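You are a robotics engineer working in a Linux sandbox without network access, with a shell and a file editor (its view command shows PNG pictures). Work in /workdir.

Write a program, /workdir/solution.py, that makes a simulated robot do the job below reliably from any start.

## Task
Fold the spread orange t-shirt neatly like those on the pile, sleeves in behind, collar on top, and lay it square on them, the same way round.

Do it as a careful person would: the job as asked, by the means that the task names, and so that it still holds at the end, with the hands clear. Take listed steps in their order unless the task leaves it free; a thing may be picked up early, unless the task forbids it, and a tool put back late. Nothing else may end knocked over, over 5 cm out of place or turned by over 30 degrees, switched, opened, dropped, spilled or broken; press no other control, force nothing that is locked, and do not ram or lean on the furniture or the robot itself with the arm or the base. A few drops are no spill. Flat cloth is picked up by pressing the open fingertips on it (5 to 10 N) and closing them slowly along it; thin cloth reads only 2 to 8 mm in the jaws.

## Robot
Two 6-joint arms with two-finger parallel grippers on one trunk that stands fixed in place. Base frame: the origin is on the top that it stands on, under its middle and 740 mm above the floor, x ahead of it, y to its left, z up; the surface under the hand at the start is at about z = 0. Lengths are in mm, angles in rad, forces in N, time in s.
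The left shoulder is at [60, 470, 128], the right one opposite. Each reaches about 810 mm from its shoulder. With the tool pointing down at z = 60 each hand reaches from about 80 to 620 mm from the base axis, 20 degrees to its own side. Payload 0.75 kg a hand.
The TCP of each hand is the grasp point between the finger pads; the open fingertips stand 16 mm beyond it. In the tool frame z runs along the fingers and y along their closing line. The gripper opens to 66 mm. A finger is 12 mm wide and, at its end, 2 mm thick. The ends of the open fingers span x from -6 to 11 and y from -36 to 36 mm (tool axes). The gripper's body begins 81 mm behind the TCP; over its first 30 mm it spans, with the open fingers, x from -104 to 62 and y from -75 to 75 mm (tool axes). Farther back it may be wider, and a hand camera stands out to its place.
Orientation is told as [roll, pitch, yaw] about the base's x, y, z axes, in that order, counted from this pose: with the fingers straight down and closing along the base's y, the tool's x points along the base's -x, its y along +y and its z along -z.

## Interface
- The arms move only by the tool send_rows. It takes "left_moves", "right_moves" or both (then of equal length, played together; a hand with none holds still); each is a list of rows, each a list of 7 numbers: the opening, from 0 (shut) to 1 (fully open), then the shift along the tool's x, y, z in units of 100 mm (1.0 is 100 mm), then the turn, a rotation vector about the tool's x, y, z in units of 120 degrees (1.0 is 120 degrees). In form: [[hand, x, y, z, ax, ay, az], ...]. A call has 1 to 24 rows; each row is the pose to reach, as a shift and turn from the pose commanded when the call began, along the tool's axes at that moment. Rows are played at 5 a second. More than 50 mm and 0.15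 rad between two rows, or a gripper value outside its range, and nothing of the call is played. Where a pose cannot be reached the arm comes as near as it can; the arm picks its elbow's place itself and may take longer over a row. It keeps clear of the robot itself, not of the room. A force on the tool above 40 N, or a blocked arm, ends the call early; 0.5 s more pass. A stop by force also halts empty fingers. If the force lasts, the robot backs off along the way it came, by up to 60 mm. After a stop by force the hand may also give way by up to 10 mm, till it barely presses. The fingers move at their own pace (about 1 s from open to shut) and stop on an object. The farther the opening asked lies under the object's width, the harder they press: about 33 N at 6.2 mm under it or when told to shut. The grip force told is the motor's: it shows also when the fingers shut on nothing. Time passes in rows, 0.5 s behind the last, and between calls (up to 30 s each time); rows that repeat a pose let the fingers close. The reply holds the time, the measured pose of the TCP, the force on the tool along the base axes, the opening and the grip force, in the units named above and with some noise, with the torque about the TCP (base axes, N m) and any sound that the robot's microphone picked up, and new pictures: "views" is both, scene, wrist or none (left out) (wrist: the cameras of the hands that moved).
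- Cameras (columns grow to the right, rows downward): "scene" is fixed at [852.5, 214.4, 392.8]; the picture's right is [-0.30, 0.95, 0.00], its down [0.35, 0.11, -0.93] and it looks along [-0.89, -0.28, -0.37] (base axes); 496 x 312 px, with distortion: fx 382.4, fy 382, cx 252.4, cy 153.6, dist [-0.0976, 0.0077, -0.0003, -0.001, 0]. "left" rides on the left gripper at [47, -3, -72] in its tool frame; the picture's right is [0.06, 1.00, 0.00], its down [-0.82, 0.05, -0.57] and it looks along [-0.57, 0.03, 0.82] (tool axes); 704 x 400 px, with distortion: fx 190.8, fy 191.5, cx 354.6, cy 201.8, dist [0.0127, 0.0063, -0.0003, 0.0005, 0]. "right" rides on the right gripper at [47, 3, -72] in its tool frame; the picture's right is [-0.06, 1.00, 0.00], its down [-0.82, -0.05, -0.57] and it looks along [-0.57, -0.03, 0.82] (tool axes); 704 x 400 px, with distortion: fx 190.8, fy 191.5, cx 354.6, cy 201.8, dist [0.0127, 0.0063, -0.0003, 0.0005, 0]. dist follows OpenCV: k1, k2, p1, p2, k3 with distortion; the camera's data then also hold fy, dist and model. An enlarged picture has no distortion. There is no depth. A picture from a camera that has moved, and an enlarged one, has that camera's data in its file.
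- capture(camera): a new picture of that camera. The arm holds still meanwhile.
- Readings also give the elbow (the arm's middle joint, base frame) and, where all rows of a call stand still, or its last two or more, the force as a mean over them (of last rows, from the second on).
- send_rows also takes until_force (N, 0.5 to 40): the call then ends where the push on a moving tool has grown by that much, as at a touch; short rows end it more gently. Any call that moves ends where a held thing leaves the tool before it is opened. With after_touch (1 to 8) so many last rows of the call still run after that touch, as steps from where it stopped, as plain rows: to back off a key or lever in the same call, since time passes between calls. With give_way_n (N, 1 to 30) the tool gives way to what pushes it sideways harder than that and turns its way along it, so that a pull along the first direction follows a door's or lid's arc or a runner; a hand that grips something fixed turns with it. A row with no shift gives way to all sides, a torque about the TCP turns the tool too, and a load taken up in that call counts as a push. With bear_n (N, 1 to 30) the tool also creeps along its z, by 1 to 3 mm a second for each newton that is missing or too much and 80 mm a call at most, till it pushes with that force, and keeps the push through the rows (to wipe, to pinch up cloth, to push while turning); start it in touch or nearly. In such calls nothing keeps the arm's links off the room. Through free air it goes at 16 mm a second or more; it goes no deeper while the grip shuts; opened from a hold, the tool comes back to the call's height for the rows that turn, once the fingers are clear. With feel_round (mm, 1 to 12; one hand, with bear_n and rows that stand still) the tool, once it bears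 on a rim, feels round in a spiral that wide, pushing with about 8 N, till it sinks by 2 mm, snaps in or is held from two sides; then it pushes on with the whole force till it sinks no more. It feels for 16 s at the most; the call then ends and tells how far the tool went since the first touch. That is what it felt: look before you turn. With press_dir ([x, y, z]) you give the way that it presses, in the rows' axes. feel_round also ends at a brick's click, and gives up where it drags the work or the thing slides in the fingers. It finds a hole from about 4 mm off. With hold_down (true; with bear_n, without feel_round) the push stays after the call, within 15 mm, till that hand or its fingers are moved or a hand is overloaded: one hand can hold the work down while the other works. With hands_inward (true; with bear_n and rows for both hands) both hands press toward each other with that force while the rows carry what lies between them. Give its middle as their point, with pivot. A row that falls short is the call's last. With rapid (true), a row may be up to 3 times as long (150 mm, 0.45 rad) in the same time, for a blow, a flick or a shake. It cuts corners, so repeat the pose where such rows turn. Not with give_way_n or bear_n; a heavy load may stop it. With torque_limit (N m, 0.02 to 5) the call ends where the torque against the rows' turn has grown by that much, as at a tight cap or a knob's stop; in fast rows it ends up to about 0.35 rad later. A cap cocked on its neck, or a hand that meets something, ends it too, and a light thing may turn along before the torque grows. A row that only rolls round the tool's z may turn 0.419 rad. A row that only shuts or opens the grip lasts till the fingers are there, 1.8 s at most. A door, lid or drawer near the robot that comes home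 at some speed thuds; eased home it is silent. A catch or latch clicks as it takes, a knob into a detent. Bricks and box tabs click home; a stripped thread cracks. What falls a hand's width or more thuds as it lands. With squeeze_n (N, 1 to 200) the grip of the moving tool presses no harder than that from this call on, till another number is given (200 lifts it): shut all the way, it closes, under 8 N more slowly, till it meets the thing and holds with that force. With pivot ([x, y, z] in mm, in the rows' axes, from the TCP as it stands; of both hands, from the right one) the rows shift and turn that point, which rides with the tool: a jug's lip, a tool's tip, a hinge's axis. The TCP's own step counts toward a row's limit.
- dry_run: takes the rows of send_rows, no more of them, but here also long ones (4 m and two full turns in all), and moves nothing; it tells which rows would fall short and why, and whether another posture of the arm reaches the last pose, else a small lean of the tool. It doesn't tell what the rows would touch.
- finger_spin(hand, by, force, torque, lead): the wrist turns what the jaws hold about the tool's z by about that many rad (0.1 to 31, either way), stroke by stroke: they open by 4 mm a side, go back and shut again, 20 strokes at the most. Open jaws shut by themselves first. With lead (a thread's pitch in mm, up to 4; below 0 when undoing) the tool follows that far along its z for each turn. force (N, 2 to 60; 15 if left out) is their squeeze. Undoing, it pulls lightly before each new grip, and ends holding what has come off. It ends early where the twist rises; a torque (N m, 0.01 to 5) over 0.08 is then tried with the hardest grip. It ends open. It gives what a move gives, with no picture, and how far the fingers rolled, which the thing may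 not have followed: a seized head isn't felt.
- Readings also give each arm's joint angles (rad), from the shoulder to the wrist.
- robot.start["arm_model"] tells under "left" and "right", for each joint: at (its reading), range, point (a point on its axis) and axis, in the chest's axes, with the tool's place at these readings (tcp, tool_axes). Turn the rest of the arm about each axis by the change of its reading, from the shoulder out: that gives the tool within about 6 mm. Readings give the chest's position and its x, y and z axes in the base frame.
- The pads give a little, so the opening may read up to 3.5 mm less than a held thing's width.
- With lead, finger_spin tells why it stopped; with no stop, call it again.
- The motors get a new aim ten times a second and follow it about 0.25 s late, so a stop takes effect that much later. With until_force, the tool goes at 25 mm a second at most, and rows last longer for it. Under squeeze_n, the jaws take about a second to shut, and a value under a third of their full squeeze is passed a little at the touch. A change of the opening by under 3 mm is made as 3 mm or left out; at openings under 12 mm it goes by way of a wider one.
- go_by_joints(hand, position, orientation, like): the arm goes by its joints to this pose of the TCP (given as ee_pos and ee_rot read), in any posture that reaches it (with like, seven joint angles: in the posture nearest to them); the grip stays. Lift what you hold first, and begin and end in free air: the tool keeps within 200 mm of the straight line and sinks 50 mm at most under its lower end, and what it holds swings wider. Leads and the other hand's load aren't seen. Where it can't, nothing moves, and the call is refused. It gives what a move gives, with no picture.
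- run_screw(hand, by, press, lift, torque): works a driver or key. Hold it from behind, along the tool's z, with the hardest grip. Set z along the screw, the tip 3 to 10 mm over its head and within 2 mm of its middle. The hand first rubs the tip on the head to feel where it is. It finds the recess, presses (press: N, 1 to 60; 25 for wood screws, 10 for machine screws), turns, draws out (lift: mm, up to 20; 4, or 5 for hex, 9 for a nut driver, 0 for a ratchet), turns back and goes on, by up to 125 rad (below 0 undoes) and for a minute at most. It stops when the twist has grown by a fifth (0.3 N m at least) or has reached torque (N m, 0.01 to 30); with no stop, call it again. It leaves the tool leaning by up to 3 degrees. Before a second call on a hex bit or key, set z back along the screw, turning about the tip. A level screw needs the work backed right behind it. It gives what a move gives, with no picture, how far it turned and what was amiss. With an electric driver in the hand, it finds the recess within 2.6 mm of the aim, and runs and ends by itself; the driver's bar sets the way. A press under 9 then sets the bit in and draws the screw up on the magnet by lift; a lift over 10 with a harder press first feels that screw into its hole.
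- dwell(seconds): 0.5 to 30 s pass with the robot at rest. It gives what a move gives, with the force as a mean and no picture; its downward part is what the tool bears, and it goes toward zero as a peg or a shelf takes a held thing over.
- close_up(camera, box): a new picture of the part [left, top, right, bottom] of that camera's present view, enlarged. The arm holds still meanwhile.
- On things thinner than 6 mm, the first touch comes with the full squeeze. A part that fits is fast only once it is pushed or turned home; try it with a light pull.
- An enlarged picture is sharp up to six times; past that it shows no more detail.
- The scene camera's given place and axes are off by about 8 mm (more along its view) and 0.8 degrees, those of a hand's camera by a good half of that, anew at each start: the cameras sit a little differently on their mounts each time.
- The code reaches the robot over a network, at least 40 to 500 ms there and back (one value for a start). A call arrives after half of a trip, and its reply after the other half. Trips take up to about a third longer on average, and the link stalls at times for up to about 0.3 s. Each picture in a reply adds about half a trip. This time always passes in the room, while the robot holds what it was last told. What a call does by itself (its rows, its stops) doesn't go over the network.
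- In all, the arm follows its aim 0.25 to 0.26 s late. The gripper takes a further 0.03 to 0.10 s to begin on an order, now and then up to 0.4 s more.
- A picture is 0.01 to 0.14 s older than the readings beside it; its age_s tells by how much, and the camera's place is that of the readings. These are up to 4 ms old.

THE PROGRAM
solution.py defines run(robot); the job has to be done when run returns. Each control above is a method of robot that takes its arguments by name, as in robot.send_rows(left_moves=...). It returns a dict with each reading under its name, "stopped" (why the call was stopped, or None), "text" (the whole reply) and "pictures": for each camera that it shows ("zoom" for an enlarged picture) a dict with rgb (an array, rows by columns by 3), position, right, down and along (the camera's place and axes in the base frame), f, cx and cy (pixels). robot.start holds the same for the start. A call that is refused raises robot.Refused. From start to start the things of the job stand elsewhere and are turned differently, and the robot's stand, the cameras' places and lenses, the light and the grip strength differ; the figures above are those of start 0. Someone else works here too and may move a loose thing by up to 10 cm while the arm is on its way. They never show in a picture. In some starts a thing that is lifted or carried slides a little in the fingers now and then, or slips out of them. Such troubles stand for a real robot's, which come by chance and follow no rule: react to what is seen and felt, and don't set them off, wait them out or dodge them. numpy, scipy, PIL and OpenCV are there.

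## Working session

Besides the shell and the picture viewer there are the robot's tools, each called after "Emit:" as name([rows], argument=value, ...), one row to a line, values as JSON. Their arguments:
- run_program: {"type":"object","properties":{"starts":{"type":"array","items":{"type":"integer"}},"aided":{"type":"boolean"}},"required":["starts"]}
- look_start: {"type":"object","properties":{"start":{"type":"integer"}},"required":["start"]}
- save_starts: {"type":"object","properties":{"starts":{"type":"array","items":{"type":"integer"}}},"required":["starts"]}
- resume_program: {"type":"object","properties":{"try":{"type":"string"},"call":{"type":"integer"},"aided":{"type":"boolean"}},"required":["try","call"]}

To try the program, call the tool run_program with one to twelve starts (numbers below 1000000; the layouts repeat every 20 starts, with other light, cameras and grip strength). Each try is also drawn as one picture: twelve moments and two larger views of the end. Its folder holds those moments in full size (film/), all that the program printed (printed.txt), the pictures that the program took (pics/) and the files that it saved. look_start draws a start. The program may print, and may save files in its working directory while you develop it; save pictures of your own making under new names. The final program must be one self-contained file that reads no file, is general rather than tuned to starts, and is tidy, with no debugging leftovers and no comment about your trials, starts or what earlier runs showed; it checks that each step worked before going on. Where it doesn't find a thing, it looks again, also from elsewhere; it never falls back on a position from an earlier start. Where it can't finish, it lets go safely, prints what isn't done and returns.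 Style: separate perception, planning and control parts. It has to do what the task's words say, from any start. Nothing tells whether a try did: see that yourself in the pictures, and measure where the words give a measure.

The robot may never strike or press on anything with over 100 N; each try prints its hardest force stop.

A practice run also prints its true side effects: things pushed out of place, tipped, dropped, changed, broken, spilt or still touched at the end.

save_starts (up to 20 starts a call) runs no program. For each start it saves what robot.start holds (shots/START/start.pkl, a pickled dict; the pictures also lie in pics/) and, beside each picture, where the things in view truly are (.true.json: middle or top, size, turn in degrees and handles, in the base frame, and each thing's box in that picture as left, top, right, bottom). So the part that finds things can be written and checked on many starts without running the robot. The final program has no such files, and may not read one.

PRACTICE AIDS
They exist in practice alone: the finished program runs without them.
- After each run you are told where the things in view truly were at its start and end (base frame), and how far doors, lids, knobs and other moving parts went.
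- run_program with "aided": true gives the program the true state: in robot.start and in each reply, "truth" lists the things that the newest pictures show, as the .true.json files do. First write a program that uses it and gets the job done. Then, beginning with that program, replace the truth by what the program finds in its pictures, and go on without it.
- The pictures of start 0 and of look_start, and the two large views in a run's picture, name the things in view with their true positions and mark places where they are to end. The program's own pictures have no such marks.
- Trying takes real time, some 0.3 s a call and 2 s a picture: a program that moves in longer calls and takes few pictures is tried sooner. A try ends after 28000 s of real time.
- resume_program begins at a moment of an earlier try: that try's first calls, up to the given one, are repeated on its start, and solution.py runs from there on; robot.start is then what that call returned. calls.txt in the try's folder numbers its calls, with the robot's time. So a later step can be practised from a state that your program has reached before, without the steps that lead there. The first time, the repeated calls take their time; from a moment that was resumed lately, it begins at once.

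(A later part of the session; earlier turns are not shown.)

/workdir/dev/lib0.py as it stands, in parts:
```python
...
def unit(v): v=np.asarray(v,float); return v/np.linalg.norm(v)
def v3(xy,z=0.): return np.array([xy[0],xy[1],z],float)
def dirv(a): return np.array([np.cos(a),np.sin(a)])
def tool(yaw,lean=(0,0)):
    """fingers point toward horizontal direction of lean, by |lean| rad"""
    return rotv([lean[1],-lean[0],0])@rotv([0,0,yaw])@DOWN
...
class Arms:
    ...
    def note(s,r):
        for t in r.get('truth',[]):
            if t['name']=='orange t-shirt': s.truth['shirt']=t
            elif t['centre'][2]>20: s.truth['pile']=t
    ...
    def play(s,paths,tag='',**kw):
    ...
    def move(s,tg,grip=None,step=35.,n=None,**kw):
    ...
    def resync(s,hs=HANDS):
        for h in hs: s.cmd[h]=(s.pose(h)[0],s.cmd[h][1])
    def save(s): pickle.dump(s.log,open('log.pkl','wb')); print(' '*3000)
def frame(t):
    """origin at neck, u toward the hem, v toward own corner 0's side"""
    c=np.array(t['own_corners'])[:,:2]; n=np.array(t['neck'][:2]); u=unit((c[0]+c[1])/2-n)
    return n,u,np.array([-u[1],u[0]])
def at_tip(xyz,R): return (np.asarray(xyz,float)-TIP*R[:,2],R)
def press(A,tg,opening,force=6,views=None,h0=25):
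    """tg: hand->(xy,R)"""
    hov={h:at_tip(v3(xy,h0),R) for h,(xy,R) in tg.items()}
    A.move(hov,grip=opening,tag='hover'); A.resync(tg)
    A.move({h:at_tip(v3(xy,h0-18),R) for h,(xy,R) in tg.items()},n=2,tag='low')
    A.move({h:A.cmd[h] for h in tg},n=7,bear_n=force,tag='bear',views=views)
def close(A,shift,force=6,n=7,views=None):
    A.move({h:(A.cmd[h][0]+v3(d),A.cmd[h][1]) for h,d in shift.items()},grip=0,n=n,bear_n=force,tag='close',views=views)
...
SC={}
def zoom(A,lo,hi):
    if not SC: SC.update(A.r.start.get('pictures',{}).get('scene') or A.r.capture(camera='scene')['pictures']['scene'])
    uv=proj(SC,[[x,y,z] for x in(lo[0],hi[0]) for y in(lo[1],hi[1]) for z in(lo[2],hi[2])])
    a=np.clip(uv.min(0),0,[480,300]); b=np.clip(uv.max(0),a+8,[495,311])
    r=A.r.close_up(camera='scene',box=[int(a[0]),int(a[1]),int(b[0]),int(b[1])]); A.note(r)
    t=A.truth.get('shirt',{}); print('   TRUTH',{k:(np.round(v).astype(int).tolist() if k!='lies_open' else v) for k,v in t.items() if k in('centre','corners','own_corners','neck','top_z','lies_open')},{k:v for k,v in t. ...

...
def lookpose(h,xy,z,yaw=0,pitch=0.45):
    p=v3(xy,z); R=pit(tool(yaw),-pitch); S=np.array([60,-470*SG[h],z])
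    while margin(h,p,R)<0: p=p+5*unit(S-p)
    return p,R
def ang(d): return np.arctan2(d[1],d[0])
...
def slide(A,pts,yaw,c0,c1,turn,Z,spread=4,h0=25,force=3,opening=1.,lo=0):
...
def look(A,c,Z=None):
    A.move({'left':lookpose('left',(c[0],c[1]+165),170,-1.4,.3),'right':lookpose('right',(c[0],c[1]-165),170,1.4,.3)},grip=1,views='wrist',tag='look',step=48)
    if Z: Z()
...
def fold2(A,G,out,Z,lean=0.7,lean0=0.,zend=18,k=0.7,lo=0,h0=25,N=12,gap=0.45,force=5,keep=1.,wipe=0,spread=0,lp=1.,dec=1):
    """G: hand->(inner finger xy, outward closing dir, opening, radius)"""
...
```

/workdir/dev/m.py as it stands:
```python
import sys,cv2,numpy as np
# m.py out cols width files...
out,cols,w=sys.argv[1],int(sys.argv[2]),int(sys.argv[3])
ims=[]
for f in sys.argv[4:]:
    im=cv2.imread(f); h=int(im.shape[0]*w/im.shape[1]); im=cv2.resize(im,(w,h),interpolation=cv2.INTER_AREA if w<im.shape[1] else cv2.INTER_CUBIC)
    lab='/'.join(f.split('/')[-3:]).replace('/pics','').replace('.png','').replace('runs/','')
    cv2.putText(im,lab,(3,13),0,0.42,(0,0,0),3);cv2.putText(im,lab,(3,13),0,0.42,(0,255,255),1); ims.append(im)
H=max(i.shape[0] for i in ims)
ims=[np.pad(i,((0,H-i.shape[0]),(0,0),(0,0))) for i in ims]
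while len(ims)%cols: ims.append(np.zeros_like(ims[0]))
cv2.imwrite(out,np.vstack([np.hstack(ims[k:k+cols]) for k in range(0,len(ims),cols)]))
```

View /workdir/dev/v.png

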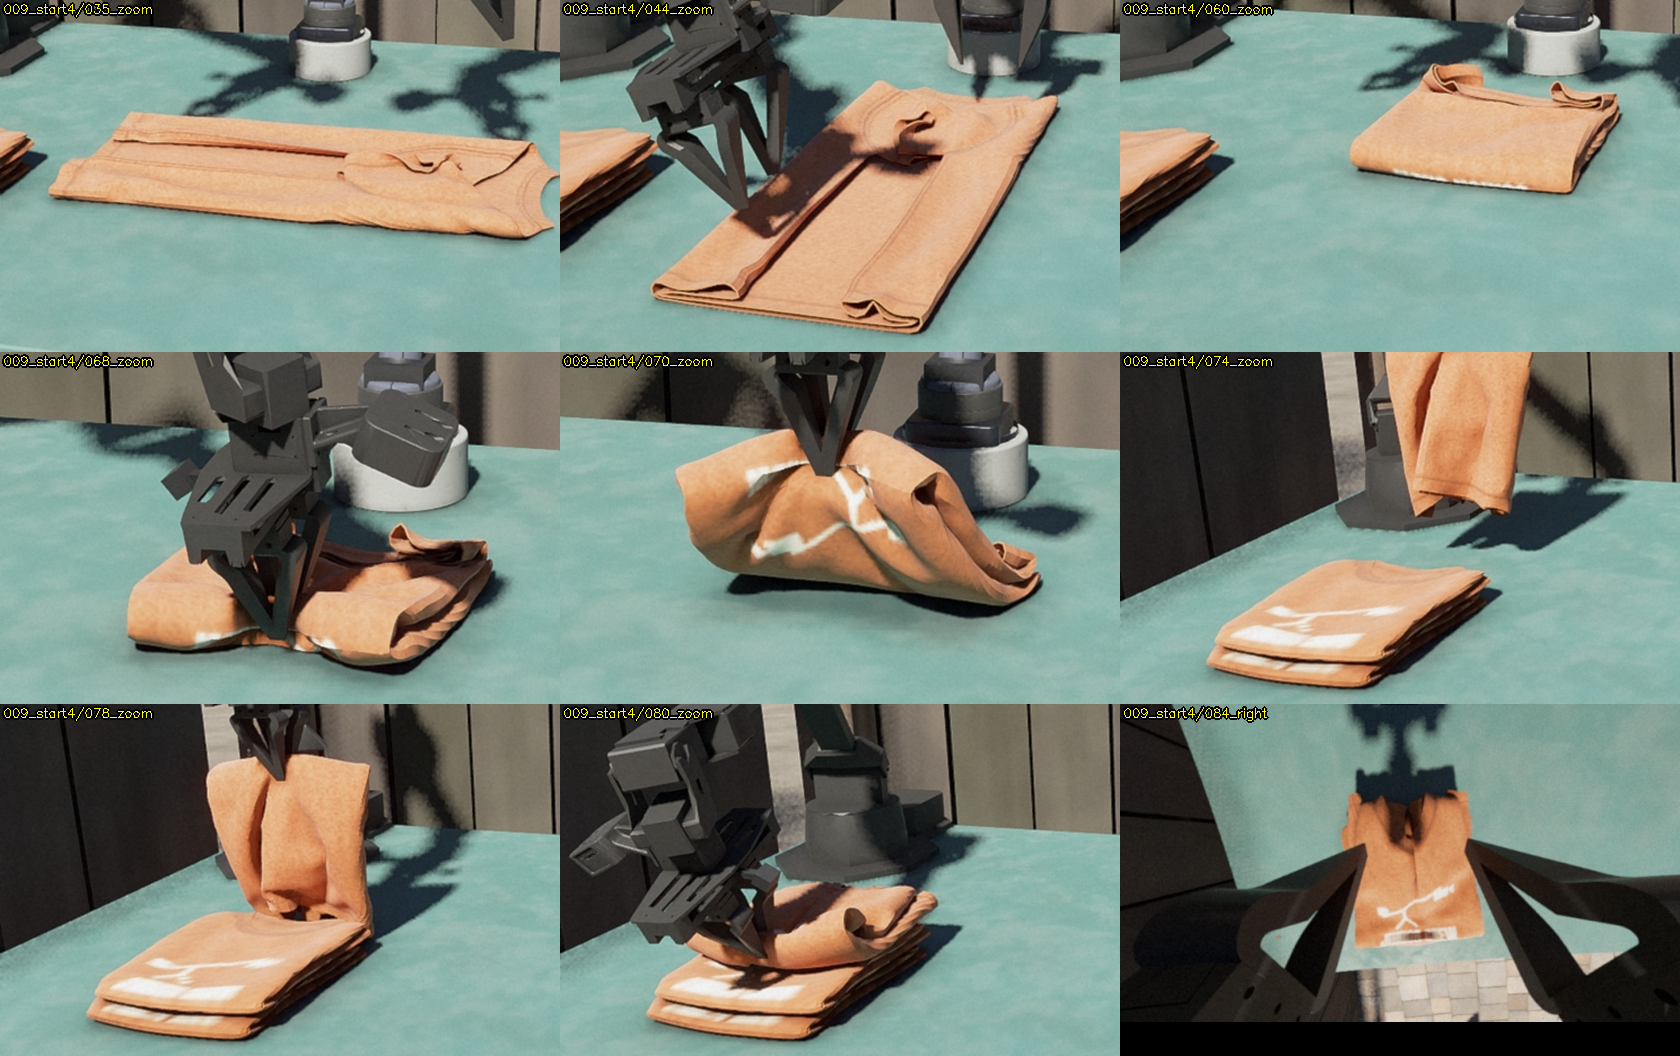

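```bash
cd /workdir; python3 - <<'E'
import re
s=open('dev/lib0.py').read()
s=s.replace("""    if not SC: SC.update(A.r.start.get('pictures',{}).get('scene') or A.r.capture(camera='scene')['pictures']['scene'])
""","""    scene(A)
""")
s+='''
def scene(A):
    if SC: return
    r=A.r.start if 'scene' in A.r.start.get('pictures',{}) else A.r.capture(camera='scene')
    SC.update(r['pictures']['scene']); A.note(r)
'''
open('dev/lib0.py','w').write(s)
E
cat > dev/e9.py <<'E'
def run(robot):
    A=Arms(robot); scene(A)
    n,u,v=frame(A.truth['shirt']); a0=ang(u)
    Z=lambda: zoom(A,(150,-130,0),(600,130,100))
    slide(A,{'left':n+100*u-50*v,'right':n+350*u+50*v},{'left':a0+np.pi/2,'right':a0+np.pi},n+220*u,np.array([366,0.]),-np.pi-a0,Z,h0=40,opening=0.8,lo=0.1,force=5)
    t=A.truth['shirt']; c=np.array(t['corners'])[:,:2]; hem=c[np.argsort(c[:,0])][:2].mean(0)
    n=np.array(t['neck'][:2]); u=unit(hem-n); v=np.array([-u[1],u[0]]); L=np.linalg.norm(hem-n)/2
    G={h:(n+56*u+s*71*v,-u,0.65,L-56-12) for h,s in(('left',-1),('right',1))}
    fold2(A,G,-u,Z,zend=32,h0=32,N=16,k=0.65,force=8,spread=5,lo=.5,wipe=30)
    look(A,(250,0),lambda: zoom(A,(130,-110,0),(390,110,50)))
    A.save()
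E
cat dev/lib0.py dev/e9.py > solution.py; grep -n TRUTH runs/009_start4/printed.txt | cut -c1-330 | head -4; python3 dev/mock.py 4 runs/009_start4/printed.txt 2 | cut -c1-150 | grep -v TRUTH | head -50
```

```text
14:   TRUTH {'centre': [319, 71, 2], 'corners': [[569, 189, 2], [68, 178, 1], [158, -164, 2], [490, -150, 2]], 'top_z': 8, 'own_corners': [[490, -150, 2], [158, -164, 2], [68, 178, 1], [569, 189, 2]], 'lies_open': 1.0, 'neck': [316, 271, 2]} {}
34:   TRUTH {'centre': [342, 70, 4], 'corners': [[564, 188, 2], [218, 261, 5], [223, -163, 13], [484, -157, 2]], 'top_z': 19, 'own_corners': [[484, -157, 2], [276, -156, 15], [350, 179, 17], [564, 188, 2]], 'lies_open': 0.81, 'neck': [310, 271, 2]} {}
54:   TRUTH {'centre': [318, 67, 7], 'corners': [[412, 256, 9], [229, 262, 5], [223, -163, 13], [414, -158, 13]], 'top_z': 27, 'own_corners': [[360, -160, 18], [276, -157, 15], [357, 175, 15], [306, 179, 27]], 'lies_open': 0.55, 'neck': [322, 267, 2]} {}
68:   TRUTH {'centre': [320, -5, 6], 'corners': [[132, 94, 8], [122, -88, 5], [544, -110, 2], [552, 80, 13]], 'top_z': 26, 'own_corners': [[549, 26, 17], [544, -53, 17], [211, 37, 14], [207, -17, 26]], 'lies_open': 0.55, 'neck': [119, 4, 2]} {}
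pitch {'left': np.float64(0.20000000000000004), 'right': np.float64(0.1)}
   3.1 over     l cmd [268. 168.  86.] err [0. 0. 0.] [ 0.  0. -0.] F [0.1, -0.6, 1.0] gap 66.0  real 0.0
   3.1 over     r cmd [369. -85.  86.] err [ 0. -0. -0.] [ 0.  0. -0.] F [1.1, -0.6, 0.6] gap 66.0  real 0.0
   4.0 hover    l cmd [268. 168.  56.] err [0. 0. 0.] [ 0.  0. -0.] F [0.1, -0.6, 1.0] gap 66.0  real 0.0
   4.0 hover    r cmd [369. -85.  56.] err [ 0. -0. -0.] [ 0. -0. -0.] F [1.1, -0.6, 0.6] gap 66.0  real 0.0
   5.1 low      l cmd [268. 168.  38.] err [0. 0. 0.] [ 0.  0. -0.] F [0.1, -0.6, 1.0] gap 66.0  real 0.0
   5.1 low      r cmd [369. -85.  38.] err [0. 0. 0.] [ 0. -0. -0.] F [1.1, -0.6, 0.6] gap 66.0  real 0.0
   7.2 bear     l cmd [268. 168.  38.] err [0. 0. 0.] [ 0.  0. -0.] F [0.1, -0.6, 1.0] gap 66.0  real 0.0
   7.2 bear     r cmd [369. -85.  38.] err [0. 0. 0.] [ 0. -0. -0.] F [1.1, -0.6, 0.6] gap 66.0  real 0.0
  10.9 turn     l cmd [490.  55.  38.] err [ 0. -0. -0.] [0. 0. 0.] F [0.1, -0.6, 1.0] gap 66.0  real 0.0
  10.9 turn     r cmd [231. -51.  38.] err [-0.  0. -0.] [ 0. -0. -0.] F [1.1, -0.6, 0.6] gap 66.0  real 0.0
  12.0 up       l cmd [490.  55. 108.] err [ 0. -0. -0.] [ 0. -0.  0.] F [0.1, -0.6, 1.0] gap 66.0  real 0.0
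  12.0 up       r cmd [231. -51. 108.] err [-0.  0. -0.] [ 0. -0. -0.] F [1.1, -0.6, 0.6] gap 66.0  real 0.0
pitch {'left': np.float64(0.5), 'right': np.float64(0.5)}
  15.1 over     l cmd [551.  79.  74.] err [0. 0. 0.] [0. 0. 0.] F [0.1, -0.6, 1.0] gap 66.0  real 0.0
  15.1 over     r cmd [552. -79.  74.] err [ 0. -0.  0.] [ 0. -0.  0.] F [1.1, -0.6, 0.6] gap 66.0  real 0.0
  16.0 hover    l cmd [551.  79.  46.] err [0. 0. 0.] [0. 0. 0.] F [0.1, -0.6, 1.0] gap 66.0  real 0.0
  16.0 hover    r cmd [552. -79.  46.] err [ 0. -0.  0.] [ 0. -0.  0.] F [1.1, -0.6, 0.6] gap 66.0  real 0.0
  17.1 low      l cmd [551.  79.  28.] err [0. 0. 0.] [0. 0. 0.] F [0.1, -0.6, 1.0] gap 66.0  real 0.0
  17.1 low      r cmd [552. -79.  28.] err [0. 0. 0.] [ 0. -0.  0.] F [1.1, -0.6, 0.6] gap 66.0  real 0.0
  19.2 bear     l cmd [551.  79.  28.] err [0. 0. 0.] [0. 0. 0.] F [0.1, -0.6, 1.0] gap 66.0  real 0.0
  19.2 bear     r cmd [552. -79.  28.] err [0. 0. 0.] [ 0. -0.  0.] F [1.1, -0.6, 0.6] gap 66.0  real 0.0
  21.1 close    l cmd [530.  79.  28.] err [0. 0. 0.] [0. 0. 0.] F [0.1, -0.6, 1.0] gap 66.0  real 0.0
  21.1 close    r cmd [530. -79.  28.] err [0. 0. 0.] [ 0. -0.  0.] F [1.1, -0.6, 0.6] gap 66.0  real 0.0
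  23.4 fold     l cmd [379.  83. 124.] err [ 0. -0. -0.] [ 0. -0.  0.] F [0.1, -0.6, 1.0] gap 66.0  real 0.0
  23.4 fold     r cmd [380. -84. 124.] err [ 0. -0. -0.] [-0. -0.  0.] F [1.1, -0.6, 0.6] gap 66.0  real 0.0
  25.7 fold     l cmd [229.  83.  43.] err [ 0. -0. -0.] [ 0. -0.  0.] F [0.1, -0.6, 1.0] gap 66.0  real 0.0
  25.7 fold     r cmd [230. -84.  43.] err [ 0. -0. -0.] [-0. -0.  0.] F [1.1, -0.6, 0.6] gap 66.0  real 0.0
  28.0 away     l cmd [188.  93. 106.] err [ 0. -0. -0.] [ 0. -0.  0.] F [0.1, -0.6, 1.0] gap 66.0  real 0.0
  28.0 away     r cmd [188. -94. 106.] err [ 0. -0. -0.] [-0. -0.  0.] F [1.1, -0.6, 0.6] gap 66.0  real 0.0
  30.3 look     l cmd [250. 165. 170.] err [ 0. -0. -0.] [ 0. -0.  0.] F [0.1, -0.6, 1.0] gap 66.0  real 0.0
  30.3 look     r cmd [ 250. -165.  170.] err [ 0. -0. -0.] [-0. -0.  0.] F [1.1, -0.6, 0.6] gap 66.0  real 0.0
                                                                                                                                                      
```

```bash
cd /workdir; sed -i 's/L-56-12/L-56-4/' dev/e9.py; cat dev/lib0.py dev/e9.py > solution.py
```

```text
(no output)
```

Emit:
resume_program(try="009_start4", call=27, aided=true)

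```text
start 4: the program ran to its end; ended at 86 s after 20 calls; force stops 0; side effects: none; picture: runs/010_start4/film.png
truly, at the start (base frame, mm): orange t-shirt middle [351.0, 167.0, 2.0], its own corners (two of the hem, then the upper outer ends) [[605.0, 296.0, 2.0], [554.0, -33.0, 2.0], [198.0, -65.0, 3.0], [277.0, 434.0, 3.0]], the middle of its top edge [151.0, 198.0, 2.0], 100% lying open; folded orange t-shirt middle [437.0, -297.0, 31.0], turned 91.0 degrees; folded orange t-shirt middle [439.0, -300.0, 10.0], turned 89.0 degrees
truly, at the end (base frame, mm): orange t-shirt middle [273.0, 3.0, 12.0], its own corners (two of the hem, then the upper outer ends) [[170.0, -45.0, 17.0], [173.0, 47.0, 11.0], [255.0, -37.0, 14.0], [264.0, 29.0, 5.0]], the middle of its top edge [177.0, -5.0, 9.0], 29% lying open; folded orange t-shirt middle [437.0, -297.0, 31.0], turned 91.0 degrees; folded orange t-shirt middle [439.0, -300.0, 10.0], turned 89.0 degrees
```

```bash
ls /workdir/runs | tail -3
```

```text
009_start18
009_start4
010_start4
```

```bash
cd /workdir; cut -c1-260 runs/010_start4/printed.txt | grep -v -E 'hover|low ' | head -50; P=runs/010_start4/pics; python3 dev/m.py dev/v.png 3 560 $P/*_zoom.png $(ls $P/*_right.png | tail -1)  $(ls $P/*_left.png | tail -1)
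```

```text
pitch {'left': np.float64(0.20000000000000004), 'right': np.float64(0.1)}
  53.9 over     l cmd [268. 168.  86.] err [ 2.3 -2.5 -1. ] [0.013 0.008 0.003] F [1.4, -2.8, -0.1] gap 65.7  real 1.5
  53.9 over     r cmd [369. -85.  86.] err [ 2.   0.2 -1. ] [-0.006  0.002 -0.001] F [1.2, 1.6, 0.8] gap 66.0  real 1.5
  58.8 bear     l cmd [268. 168.  38.] err [  1.9   0.8 -14.5] [-0.007 -0.002  0.001] F [0.26, -0.75, 1.65] gap 52.6  real 8.2
  58.8 bear     r cmd [369. -85.  38.] err [  1.9  -0.  -18. ] [ 0.005 -0.002 -0.005] F [0.04, 0.11, 1.26] gap 52.9  real 8.2
  62.8 turn     l cmd [490.  55.  38.] err [  2.3   4.2 -16.3] [0.004 0.002 0.012] F [-5.3, 4.0, 2.6] gap 52.6  real 21.1
  62.8 turn     r cmd [231. -51.  38.] err [  6.7  -1.  -18.3] [ 0.004 -0.007 -0.003] F [0.1, -5.0, 6.7] gap 53.2  real 21.1
  63.9 up       l cmd [490.  55. 108.] err [ -0.4   5.6 -42.1] [0.022 0.028 0.004] F [-0.1, -0.3, -2.5] gap 52.6  real 5.4
  63.9 up       r cmd [231. -51. 108.] err [  2.9  -2.2 -35.8] [-0.028  0.004 -0.007] F [0.1, 0.3, -1.5] gap 52.9  real 5.4
   TRUTH {'centre': [388, 6, 7], 'corners': [[584, 98, 5], [158, 97, 14], [160, -98, 12], [579, -84, 8]], 'top_z': 26, 'own_corners': [[161, -44, 18], [164, 44, 15], [497, -29, 15], [498, 24, 26]], 'lies_open': 0.56, 'neck': [590, 6, 2]} {}
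pitch {'left': np.float64(0.5), 'right': np.float64(0.5)}
  67.7 over     l cmd [554.  84.  74.] err [ 1.7 -1.1 21.2] [0.013 0.013 0.008] F [-4.5, 3.3, -1.3] gap 42.8  real 1.7
  67.7 over     r cmd [557. -73.  74.] err [-0.9  2.3  9.6] [-0.002  0.009 -0.012] F [-5.3, -3.0, 0.0] gap 43.0  real 1.7
  72.2 bear     l cmd [554.  84.  28.] err [ 2.8 -4.  -8. ] [-0.006  0.002  0.009] F [-3.49, 2.75, 4.74] gap 42.9  real 11.2
  72.2 bear     r cmd [557. -73.  28.] err [  0.4   7.1 -11.4] [ 0.009  0.003 -0.01 ] F [-3.47, -2.73, 3.58] gap 43.2  real 11.2
  74.4 close    l cmd [533.  84.  28.] err [ 7.4 -7.8 -7.6] [-0.016 -0.009  0.014] F [6.6, -2.8, 9.7] gap 4.3  real 10.9
  74.4 close    r cmd [535. -74.  28.] err [  5.   10.  -11.3] [ 0.02  -0.012 -0.019] F [6.7, 3.5, 9.0] gap 5.5  real 11.0
   TRUTH {'centre': [395, 5, 7], 'corners': [[573, 65, 1], [169, 98, 14], [170, -97, 12], [564, -69, 6]], 'top_z': 32, 'own_corners': [[171, -42, 18], [174, 46, 15], [502, -29, 18], [507, 19, 26]], 'lies_open': 0.5, 'neck': [569, 3, 8]} {}
  77.3 fold     l cmd [380.  79. 130.] err [ -6.8  -1.  -17.8] [0.017 0.019 0.002] F [2.6, -3.2, -0.8] gap 4.2  real 14.7
  77.3 fold     r cmd [380. -71. 130.] err [ -8.5   0.3 -18. ] [-0.018  0.022 -0.007] F [2.6, 3.7, 0.0] gap 2.5  real 14.7
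   TRUTH {'centre': [342, 5, 29], 'corners': [[417, 97, 18], [169, 99, 13], [170, -97, 12], [421, -88, 10]], 'top_z': 123, 'own_corners': [[171, -43, 18], [174, 46, 14], [370, -34, 53], [336, 24, 22]], 'lies_open': 0.34, 'neck': [400, 1, 100]} {}
  80.1 fold     l cmd [220.  76.  43.] err [-5.9 -1.8 -2.8] [-0.005  0.002  0.002] F [0.2, -0.6, 1.9] gap 4.2  real 14.9
  80.1 fold     r cmd [220. -73.  43.] err [-5.8  3.4 -5.1] [ 0.01   0.003 -0.005] F [0.9, 1.1, 1.6] gap 2.5  real 14.9
  82.7 away     l cmd [179.  85. 106.] err [ -4.5   3.7 -19.1] [ 0.023 -0.007  0.002] F [0.2, -0.9, -1.8] gap 29.2  real 13.4
  82.7 away     r cmd [179. -84. 106.] err [ -7.2  -1.2 -15.3] [-0.022 -0.007 -0.001] F [0.9, -0.3, -2.0] gap 29.5  real 13.4
  85.1 look     l cmd [250. 165. 170.] err [-10.1   3.   -9.7] [ 0.001 -0.007  0.003] F [-1.1, 2.6, -1.2] gap 65.8  real 4.3
  85.1 look     r cmd [ 250. -165.  170.] err [ -8.5   1.4 -10.7] [ 0.006 -0.008 -0.005] F [-0.6, -1.9, 0.6] gap 66.0  real 4.3
   TRUTH {'centre': [273, 3, 12], 'corners': [[366, 99, 12], [170, 102, 13], [169, -101, 9], [373, -89, 19]], 'top_z': 33, 'own_corners': [[170, -45, 17], [173, 47, 11], [255, -37, 14], [264, 29, 5]], 'lies_open': 0.29, 'neck': [177, -5, 9]} {}
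                                                                                                                                                                                                                                                                    
```

View /workdir/dev/v.png

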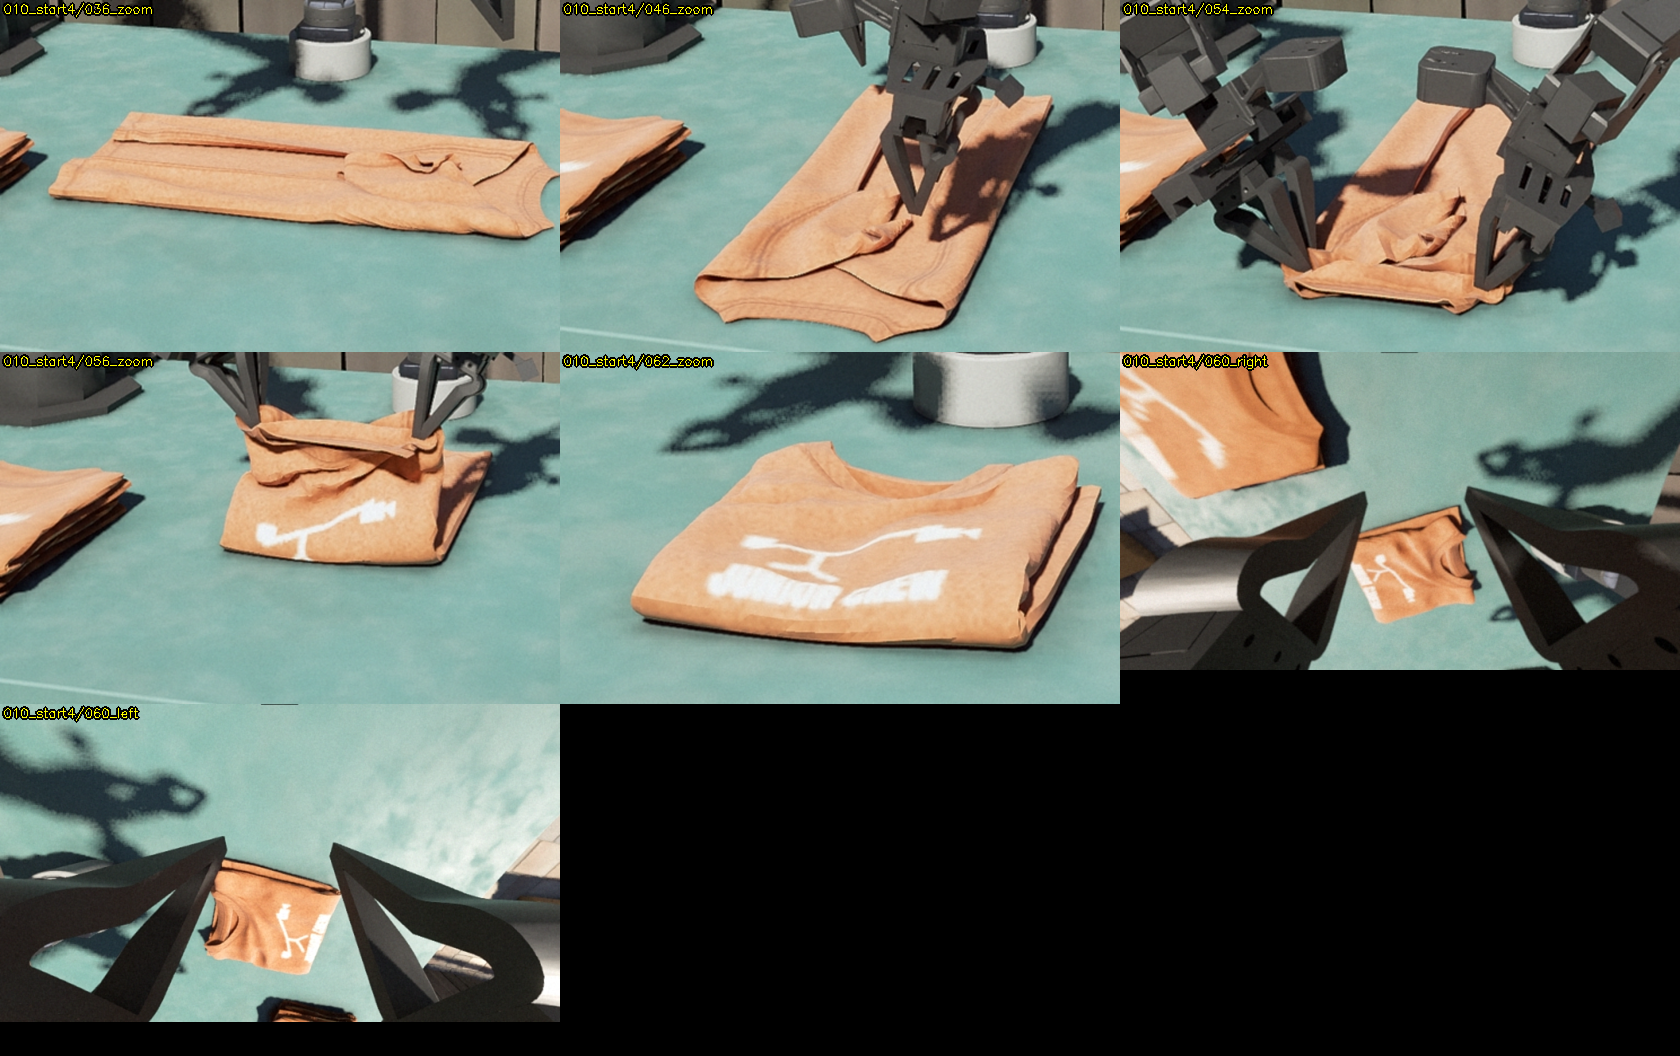

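```bash
cd /workdir; tail -3 runs/010_start4/calls.txt; head -3 runs/010_start4/calls.txt
cat >> dev/lib0.py <<'E'
def packet(A):
    t=A.truth['shirt']; c=np.array(t['corners'])[:,:2]; n=np.array(t['neck'][:2]); c=c[np.argsort(np.linalg.norm(c-n,axis=1))]
    u=unit(c[2:].mean(0)-c[:2].mean(0)); return c.mean(0),u,np.array([-u[1],u[0]])
def pile(A):
    p=A.truth['pile']; pu=dirv(np.radians(p['yaw']-90)); return np.array(p['centre'][:2]),pu,np.array([-pu[1],pu[0]])
def dragup(A,Z,depth=45,opening=1.,lean0=.15,force=8,top=105,low=68,keep=1.,lean=0.4):
    h='right'; c,u,v=packet(A); pc,pu,pv=pile(A); w=33*opening
    g=c-(95-depth)*v; yaw=ang(u); R=tool(yaw,v*lean0)
    A.move({h:at_tip(v3(g-w*v,80),R)},grip=opening,tag='over',step=48)
    press(A,{h:(g-w*v,R)},opening,force=force,views='wrist',h0=42)
    close(A,{h:v*w*keep},force=force,n=7,views='wrist'); Z(); A.resync([h])
    e=pc-(95-depth)*pv; y1=ang(pu)
    A.move({h:at_tip(v3(g-25*v,top),tool(yaw,v*lean))},step=20,tag='lift'); Z()
    A.move({h:at_tip(v3(g*.45+e*.55,top),tool(y1,v*lean))},step=20,tag='drag'); Z()
    A.move({h:at_tip(v3(g*.25+e*.75,low+8),tool(y1,v*lean))},step=15,tag='drag2')
    A.move({h:at_tip(v3(e,low),tool(y1,v*lean))},step=15,tag='drag3',views='wrist'); Z()
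    A.move({h:A.cmd[h]},grip=0.7,tag='open',n=1)
    A.move({h:at_tip(v3(e-50*pv,130),tool(y1,v*lean))},tag='away',step=25)
    A.move({h:lookpose(h,pc-40*pu,190,0,0.4)},grip=1,tag='look',views='wrist'); Z()
E
cat > dev/e10.py <<'E'
def run(robot):
    A=Arms(robot); scene(A)
    Z=lambda: zoom(A,(300,-400,0),(560,30,120))
    c,u,v=packet(A); pc,pu,pv=pile(A)
    A.move({'left':lookpose('left',(300,260),170,-1.4,.1)})
    slide(A,{'right':c},{'right':ang(u)+0.8},c,pc+215*pv,ang(pu)-ang(u),Z,h0=48,force=5)
    dragup(A,Z)
    A.save()
E
cat dev/lib0.py dev/e10.py > solution.py; python3 dev/mock.py 4 runs/010_start4/printed.txt -1 | cut -c1-150 | grep '!!'
```

```text
45 82.7 s send_rows
46 85.1 s send_rows
47 85.6 s close_up
1 3.1 s send_rows
2 4.2 s send_rows
3 5.4 s send_rows
```

Emit:
resume_program(try="010_start4", call=47, aided=true)

```text
start 4: the program ran to its end; ended at 121 s after 26 calls; force stops 0; side effects: none; picture: runs/011_start4/film.png
truly, at the start (base frame, mm): orange t-shirt middle [351.0, 167.0, 2.0], its own corners (two of the hem, then the upper outer ends) [[605.0, 296.0, 2.0], [554.0, -33.0, 2.0], [198.0, -65.0, 3.0], [277.0, 434.0, 3.0]], the middle of its top edge [151.0, 198.0, 2.0], 100% lying open; folded orange t-shirt middle [437.0, -297.0, 31.0], turned 91.0 degrees; folded orange t-shirt middle [439.0, -300.0, 10.0], turned 89.0 degrees
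truly, at the end (base frame, mm): orange t-shirt middle [432.0, -273.0, 49.0], its own corners (two of the hem, then the upper outer ends) [[351.0, -311.0, 44.0], [327.0, -231.0, 41.0], [415.0, -320.0, 57.0], [417.0, -244.0, 47.0]], the middle of its top edge [341.0, -292.0, 45.0], 26% lying open; folded orange t-shirt middle [439.0, -318.0, 31.0], turned 93.0 degrees; folded orange t-shirt middle [439.0, -307.0, 10.0], turned 89.0 degrees
```

```bash
cd /workdir; cat > dev/show.sh <<'E'
R=${1:-$(ls -d runs/* | tail -1)}; P=$R/pics
cut -c1-250 $R/printed.txt | grep -E "${2:-TRUTH|close|bear|>>|!!}" | head -40
python3 dev/m.py dev/v.png 3 560 $(ls $P/*_zoom.png | tail -${3:-8}) $(ls $P/*_right.png | tail -1)
E
bash dev/show.sh
```

```text
  94.1 bear     r cmd [270.   3.  46.] err [ -0.9  -0.5 -20.7] [ 0.002 -0.004  0.004] F [0.11, 0.2, 1.28] gap 66.0  real 7.0
   TRUTH {'centre': [429, -74, 12], 'corners': [[520, 24, 11], [323, 23, 13], [326, -179, 7], [532, -164, 19]], 'top_z': 33, 'own_corners': [[326, -123, 17], [328, -33, 11], [412, -116, 13], [420, -48, 5]], 'lies_open': 0.28, 'neck': [332, -85, 7]} {
 105.1 bear     r cmd [ 429. -159.   40.] err [  1.3   4.7 -13. ] [ 0.009 -0.004  0.002] F [0.0, 0.94, 3.46] gap 65.5  real 10.7
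 107.4 close    r cmd [ 427. -126.   40.] err [  6.8  -1.  -20.5] [ 0.014 -0.008 -0.01 ] F [-2.3, -4.4, 9.3] gap 8.5  real 16.4
   TRUTH {'centre': [432, -68, 12], 'corners': [[519, 29, 11], [322, 22, 13], [351, -180, 4], [528, -158, 21]], 'top_z': 43, 'own_corners': [[333, -130, 11], [328, -33, 11], [416, -113, 6], [421, -45, 5]], 'lies_open': 0.26, 'neck': [333, -87, 7]} {}
   TRUTH {'centre': [423, -105, 45], 'corners': [[516, -24, 12], [316, -24, 13], [351, -190, 57], [497, -196, 73]], 'top_z': 125, 'own_corners': [[353, -166, 40], [324, -79, 12], [404, -132, 84], [412, -91, 13]], 'lies_open': 0.22, 'neck': [332, -128
   TRUTH {'centre': [429, -196, 48], 'corners': [[516, -108, 12], [319, -120, 13], [357, -284, 94], [510, -282, 66]], 'top_z': 125, 'own_corners': [[352, -248, 48], [328, -172, 18], [411, -230, 84], [417, -184, 17]], 'lies_open': 0.22, 'neck': [336, 
   TRUTH {'centre': [432, -274, 51], 'corners': [[514, -174, 35], [323, -193, 5], [354, -373, 63], [533, -358, 56]], 'top_z': 89, 'own_corners': [[351, -312, 44], [328, -233, 43], [415, -324, 54], [417, -246, 47]], 'lies_open': 0.25, 'neck': [341, -2
   TRUTH {'centre': [432, -273, 49], 'corners': [[516, -176, 24], [323, -192, 2], [352, -372, 54], [534, -357, 54]], 'top_z': 83, 'own_corners': [[351, -311, 44], [327, -231, 41], [415, -320, 57], [417, -244, 47]], 'lies_open': 0.26, 'neck': [341, -2
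```

View /workdir/dev/v.png

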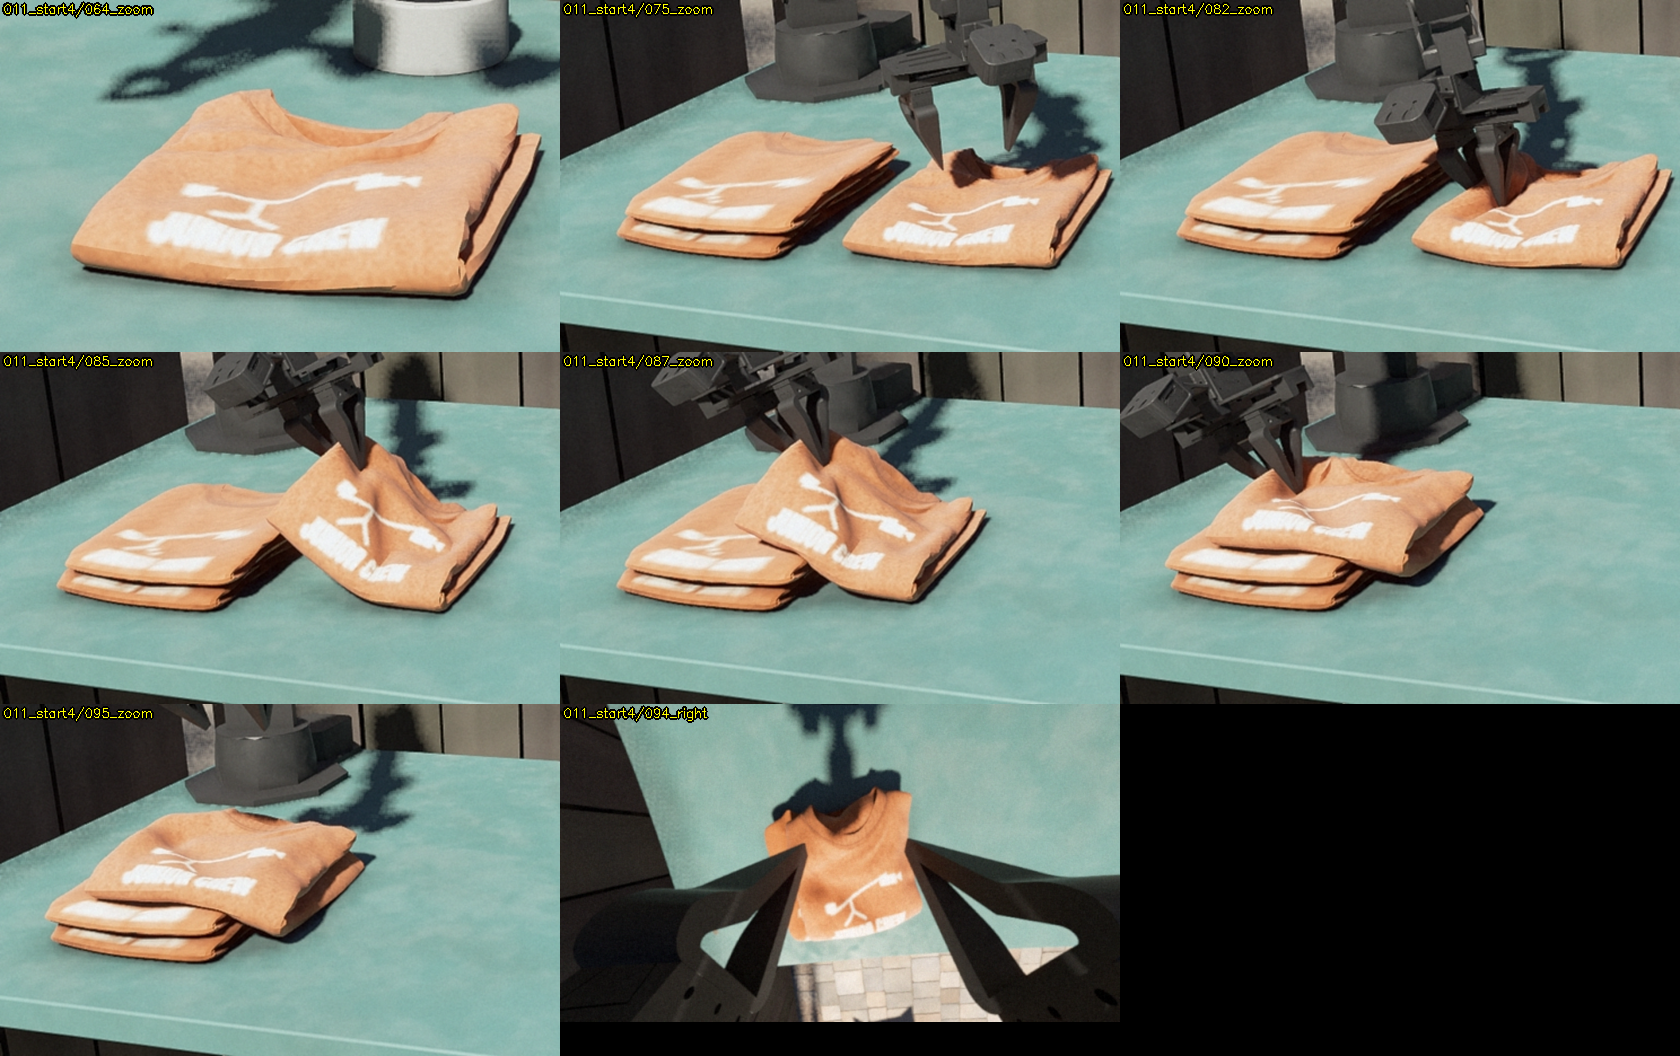

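```bash
cd /workdir; sed -n 47,62p runs/011_start4/calls.txt | tr '\n' ';'
cat >> dev/lib0.py <<'E'
def hang(A,Z,depth=45,opening=1.,lean0=.15,force=8,top=195,low=66,keep=1.,lean=0.5,over=30,end=20,lean1=0.):
    h='right'; c,u,v=packet(A); pc,pu,pv=pile(A); w=33*opening
    g=c-(95-depth)*v; yaw=ang(u); R=tool(yaw,v*lean0)
    A.move({h:at_tip(v3(g-w*v,80),R)},grip=opening,tag='over',step=48)
    press(A,{h:(g-w*v,R)},opening,force=force,h0=42)
    close(A,{h:v*w*keep},force=force,n=7,views='wrist'); A.resync([h])
    e=pc-(95-end)*pv; y1=ang(pu)
    A.move({h:at_tip(v3(g-5*v,top),tool(yaw,v*lean1))},step=25,tag='lift'); Z()
    A.move({h:at_tip(v3(pc+(95-over)*pv,top),tool(y1,v*lean1))},step=20,tag='over'); Z()
    P=[]
    for f in np.linspace(0,1,13)[1:]:
        xy=pc+(95-over)*pv*(1-f)-(95-end)*pv*f; z=low+(top-low)*(1-f**1.3)
        P.append((*at_tip(v3(xy,z),tool(y1,pv*(lean1+(lean-lean1)*f))),0.))
    A.play({h:P},tag='lay')
    A.move({h:A.cmd[h]},grip=0.7,tag='open',n=1)
    A.move({h:at_tip(v3(e-50*pv,130),tool(y1,v*lean))},tag='away',step=25)
    A.move({h:lookpose(h,pc-70*pu,230,0,0.3)},grip=1,tag='look',views='wrist'); Z()
E
cat > dev/e11.py <<'E'
def run(robot):
    A=Arms(robot); scene(A)
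    Z=lambda: zoom(A,(300,-400,0),(560,-50,170))
    hang(A,Z,**KW)
    A.save()
E
(cat dev/lib0.py dev/e11.py; echo "KW=dict(top=205)") > solution.py
```

```text
47 85.6 s close_up;48 86.0 s capture;49 87.7 s send_rows;50 89.8 s send_rows;51 90.7 s send_rows;52 91.9 s send_rows;53 94.1 s send_rows;54 97.0 s send_rows;55 98.2 s send_rows;56 98.5 s close_up;57 100.5 s send_rows;58 101.7 s send_rows;59 102.8 s send_rows;60 105.1 s send_rows;61 107.4 s send_rows;62 107.8 s close_up;
```

Emit:
resume_program(try="011_start4", call=56, aided=true)

```text
start 4: the program ran to its end; ended at 122 s after 15 calls; force stops 0; side effects: none; picture: runs/012_start4/film.png
truly, at the start (base frame, mm): orange t-shirt middle [351.0, 167.0, 2.0], its own corners (two of the hem, then the upper outer ends) [[605.0, 296.0, 2.0], [554.0, -33.0, 2.0], [198.0, -65.0, 3.0], [277.0, 434.0, 3.0]], the middle of its top edge [151.0, 198.0, 2.0], 100% lying open; folded orange t-shirt middle [437.0, -297.0, 31.0], turned 91.0 degrees; folded orange t-shirt middle [439.0, -300.0, 10.0], turned 89.0 degrees
truly, at the end (base frame, mm): orange t-shirt middle [424.0, -279.0, 52.0], its own corners (two of the hem, then the upper outer ends) [[368.0, -351.0, 43.0], [321.0, -203.0, 18.0], [412.0, -212.0, 57.0], [399.0, -265.0, 46.0]], the middle of its top edge [336.0, -320.0, 43.0], 28% lying open; folded orange t-shirt middle [438.0, -303.0, 31.0], turned 93.0 degrees; folded orange t-shirt middle [439.0, -303.0, 10.0], turned 89.0 degrees
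```

```bash
cd /workdir; (cat dev/lib0.py dev/e11.py; echo "KW=dict(top=165,depth=34,opening=0.8,over=55)") > solution.py
```

```text
(no output)
```

Emit:
resume_program(try="011_start4", call=56, aided=true)

```text
start 4: the program ran to its end; ended at 122 s after 15 calls; force stops 0; side effects: none; picture: runs/013_start4/film.png
truly, at the start (base frame, mm): orange t-shirt middle [351.0, 167.0, 2.0], its own corners (two of the hem, then the upper outer ends) [[605.0, 296.0, 2.0], [554.0, -33.0, 2.0], [198.0, -65.0, 3.0], [277.0, 434.0, 3.0]], the middle of its top edge [151.0, 198.0, 2.0], 100% lying open; folded orange t-shirt middle [437.0, -297.0, 31.0], turned 91.0 degrees; folded orange t-shirt middle [439.0, -300.0, 10.0], turned 89.0 degrees
truly, at the end (base frame, mm): orange t-shirt middle [433.0, -294.0, 55.0], its own corners (two of the hem, then the upper outer ends) [[352.0, -340.0, 43.0], [331.0, -245.0, 52.0], [412.0, -334.0, 56.0], [419.0, -268.0, 46.0]], the middle of its top edge [340.0, -310.0, 44.0], 27% lying open; folded orange t-shirt middle [437.0, -297.0, 31.0], turned 91.0 degrees; folded orange t-shirt middle [439.0, -300.0, 10.0], turned 89.0 degrees
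```

```bash
cd /workdir; cat > dev/show2.sh <<'E'
# show2.sh NRUNS NZOOM
F=""
for R in $(ls -d runs/* | tail -$1); do P=$R/pics; echo $R
cut -c1-250 $R/printed.txt | grep -E "close|>>|!!" | head -10; grep TRUTH $R/printed.txt | tail -1 | cut -c1-300
F="$F $(ls $P/*_zoom.png | tail -$2) $(ls $P/*_right.png | tail -1)"
done
python3 dev/m.py dev/v.png $(($2+1)) $((1760/($2+1))) $F
E
bash dev/show2.sh 2 3
```

```text
runs/012_start4
 107.7 close    r cmd [ 427. -126.   40.] err [  8.2  -0.3 -19.9] [ 0.033 -0.039 -0.016] F [-3.0, -4.3, 10.2] gap 7.0  real 14.2
   TRUTH {'centre': [424, -279, 52], 'corners': [[499, -177, 49], [319, -194, 2], [355, -403, 63], [508, -376, 62]], 'top_z': 87, 'own_corners': [[368, -351, 43], [321, -203, 18], [412, -212, 57], [399, -265, 46]], 'lies_open': 0.28, 'neck': [336, -320, 43]} {}
runs/013_start4
 108.0 close    r cmd [ 428. -137.   40.] err [  6.9   0.7 -19.3] [ 0.031 -0.037 -0.011] F [-3.4, -4.2, 8.9] gap 7.5  real 14.6
   TRUTH {'centre': [433, -294, 55], 'corners': [[524, -196, 60], [328, -191, 39], [350, -394, 48], [527, -384, 53]], 'top_z': 84, 'own_corners': [[352, -340, 43], [331, -245, 52], [412, -334, 56], [419, -268, 46]], 'lies_open': 0.27, 'neck': [340, -310, 44]} {}
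```

View /workdir/dev/v.png

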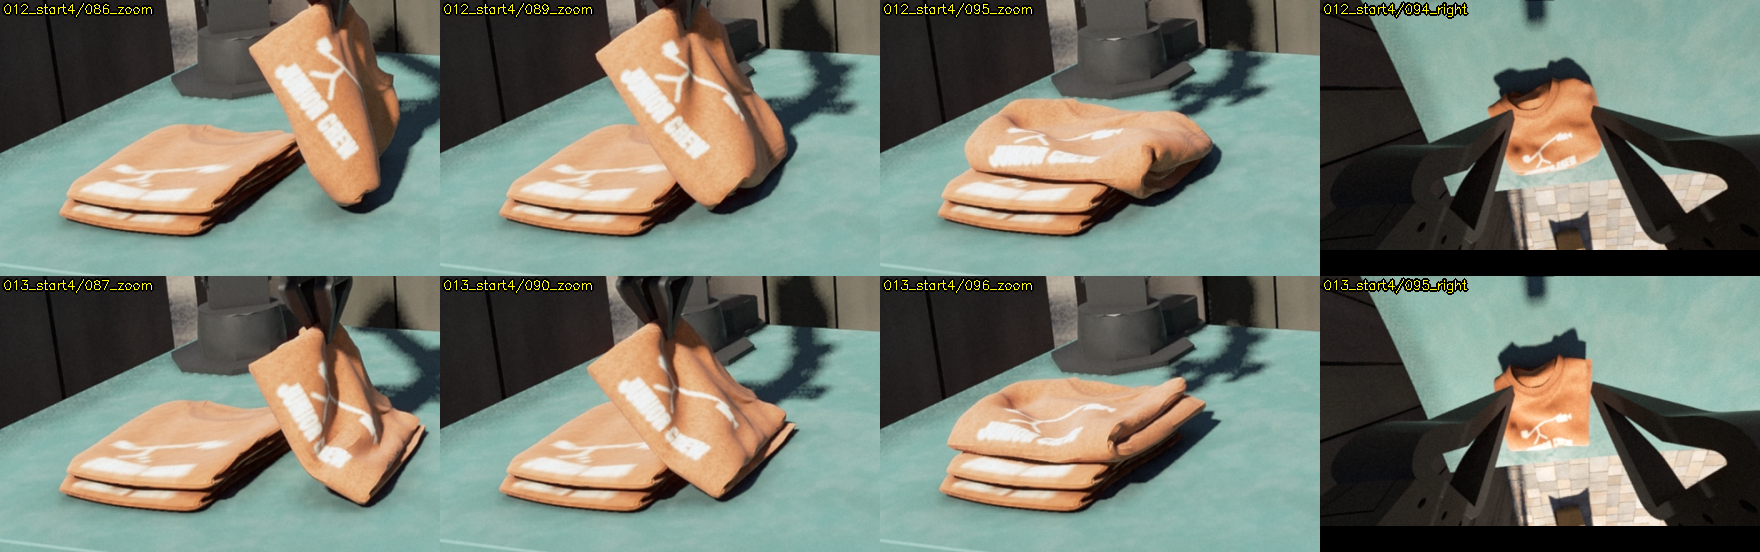

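```bash
cd /workdir; python3 - <<'E'
import cv2
a=cv2.imread('runs/013_start4/pics/096_zoom.png'); b=cv2.imread('runs/013_start4/pics/095_right.png')[60:290,230:480]
b=cv2.resize(b,None,fx=a.shape[0]/b.shape[0],fy=a.shape[0]/b.shape[0],interpolation=cv2.INTER_CUBIC)
import numpy as np
cv2.imwrite('dev/v.png',np.hstack([a,b[:a.shape[0]]]))
E
```

```text
(no output)
```

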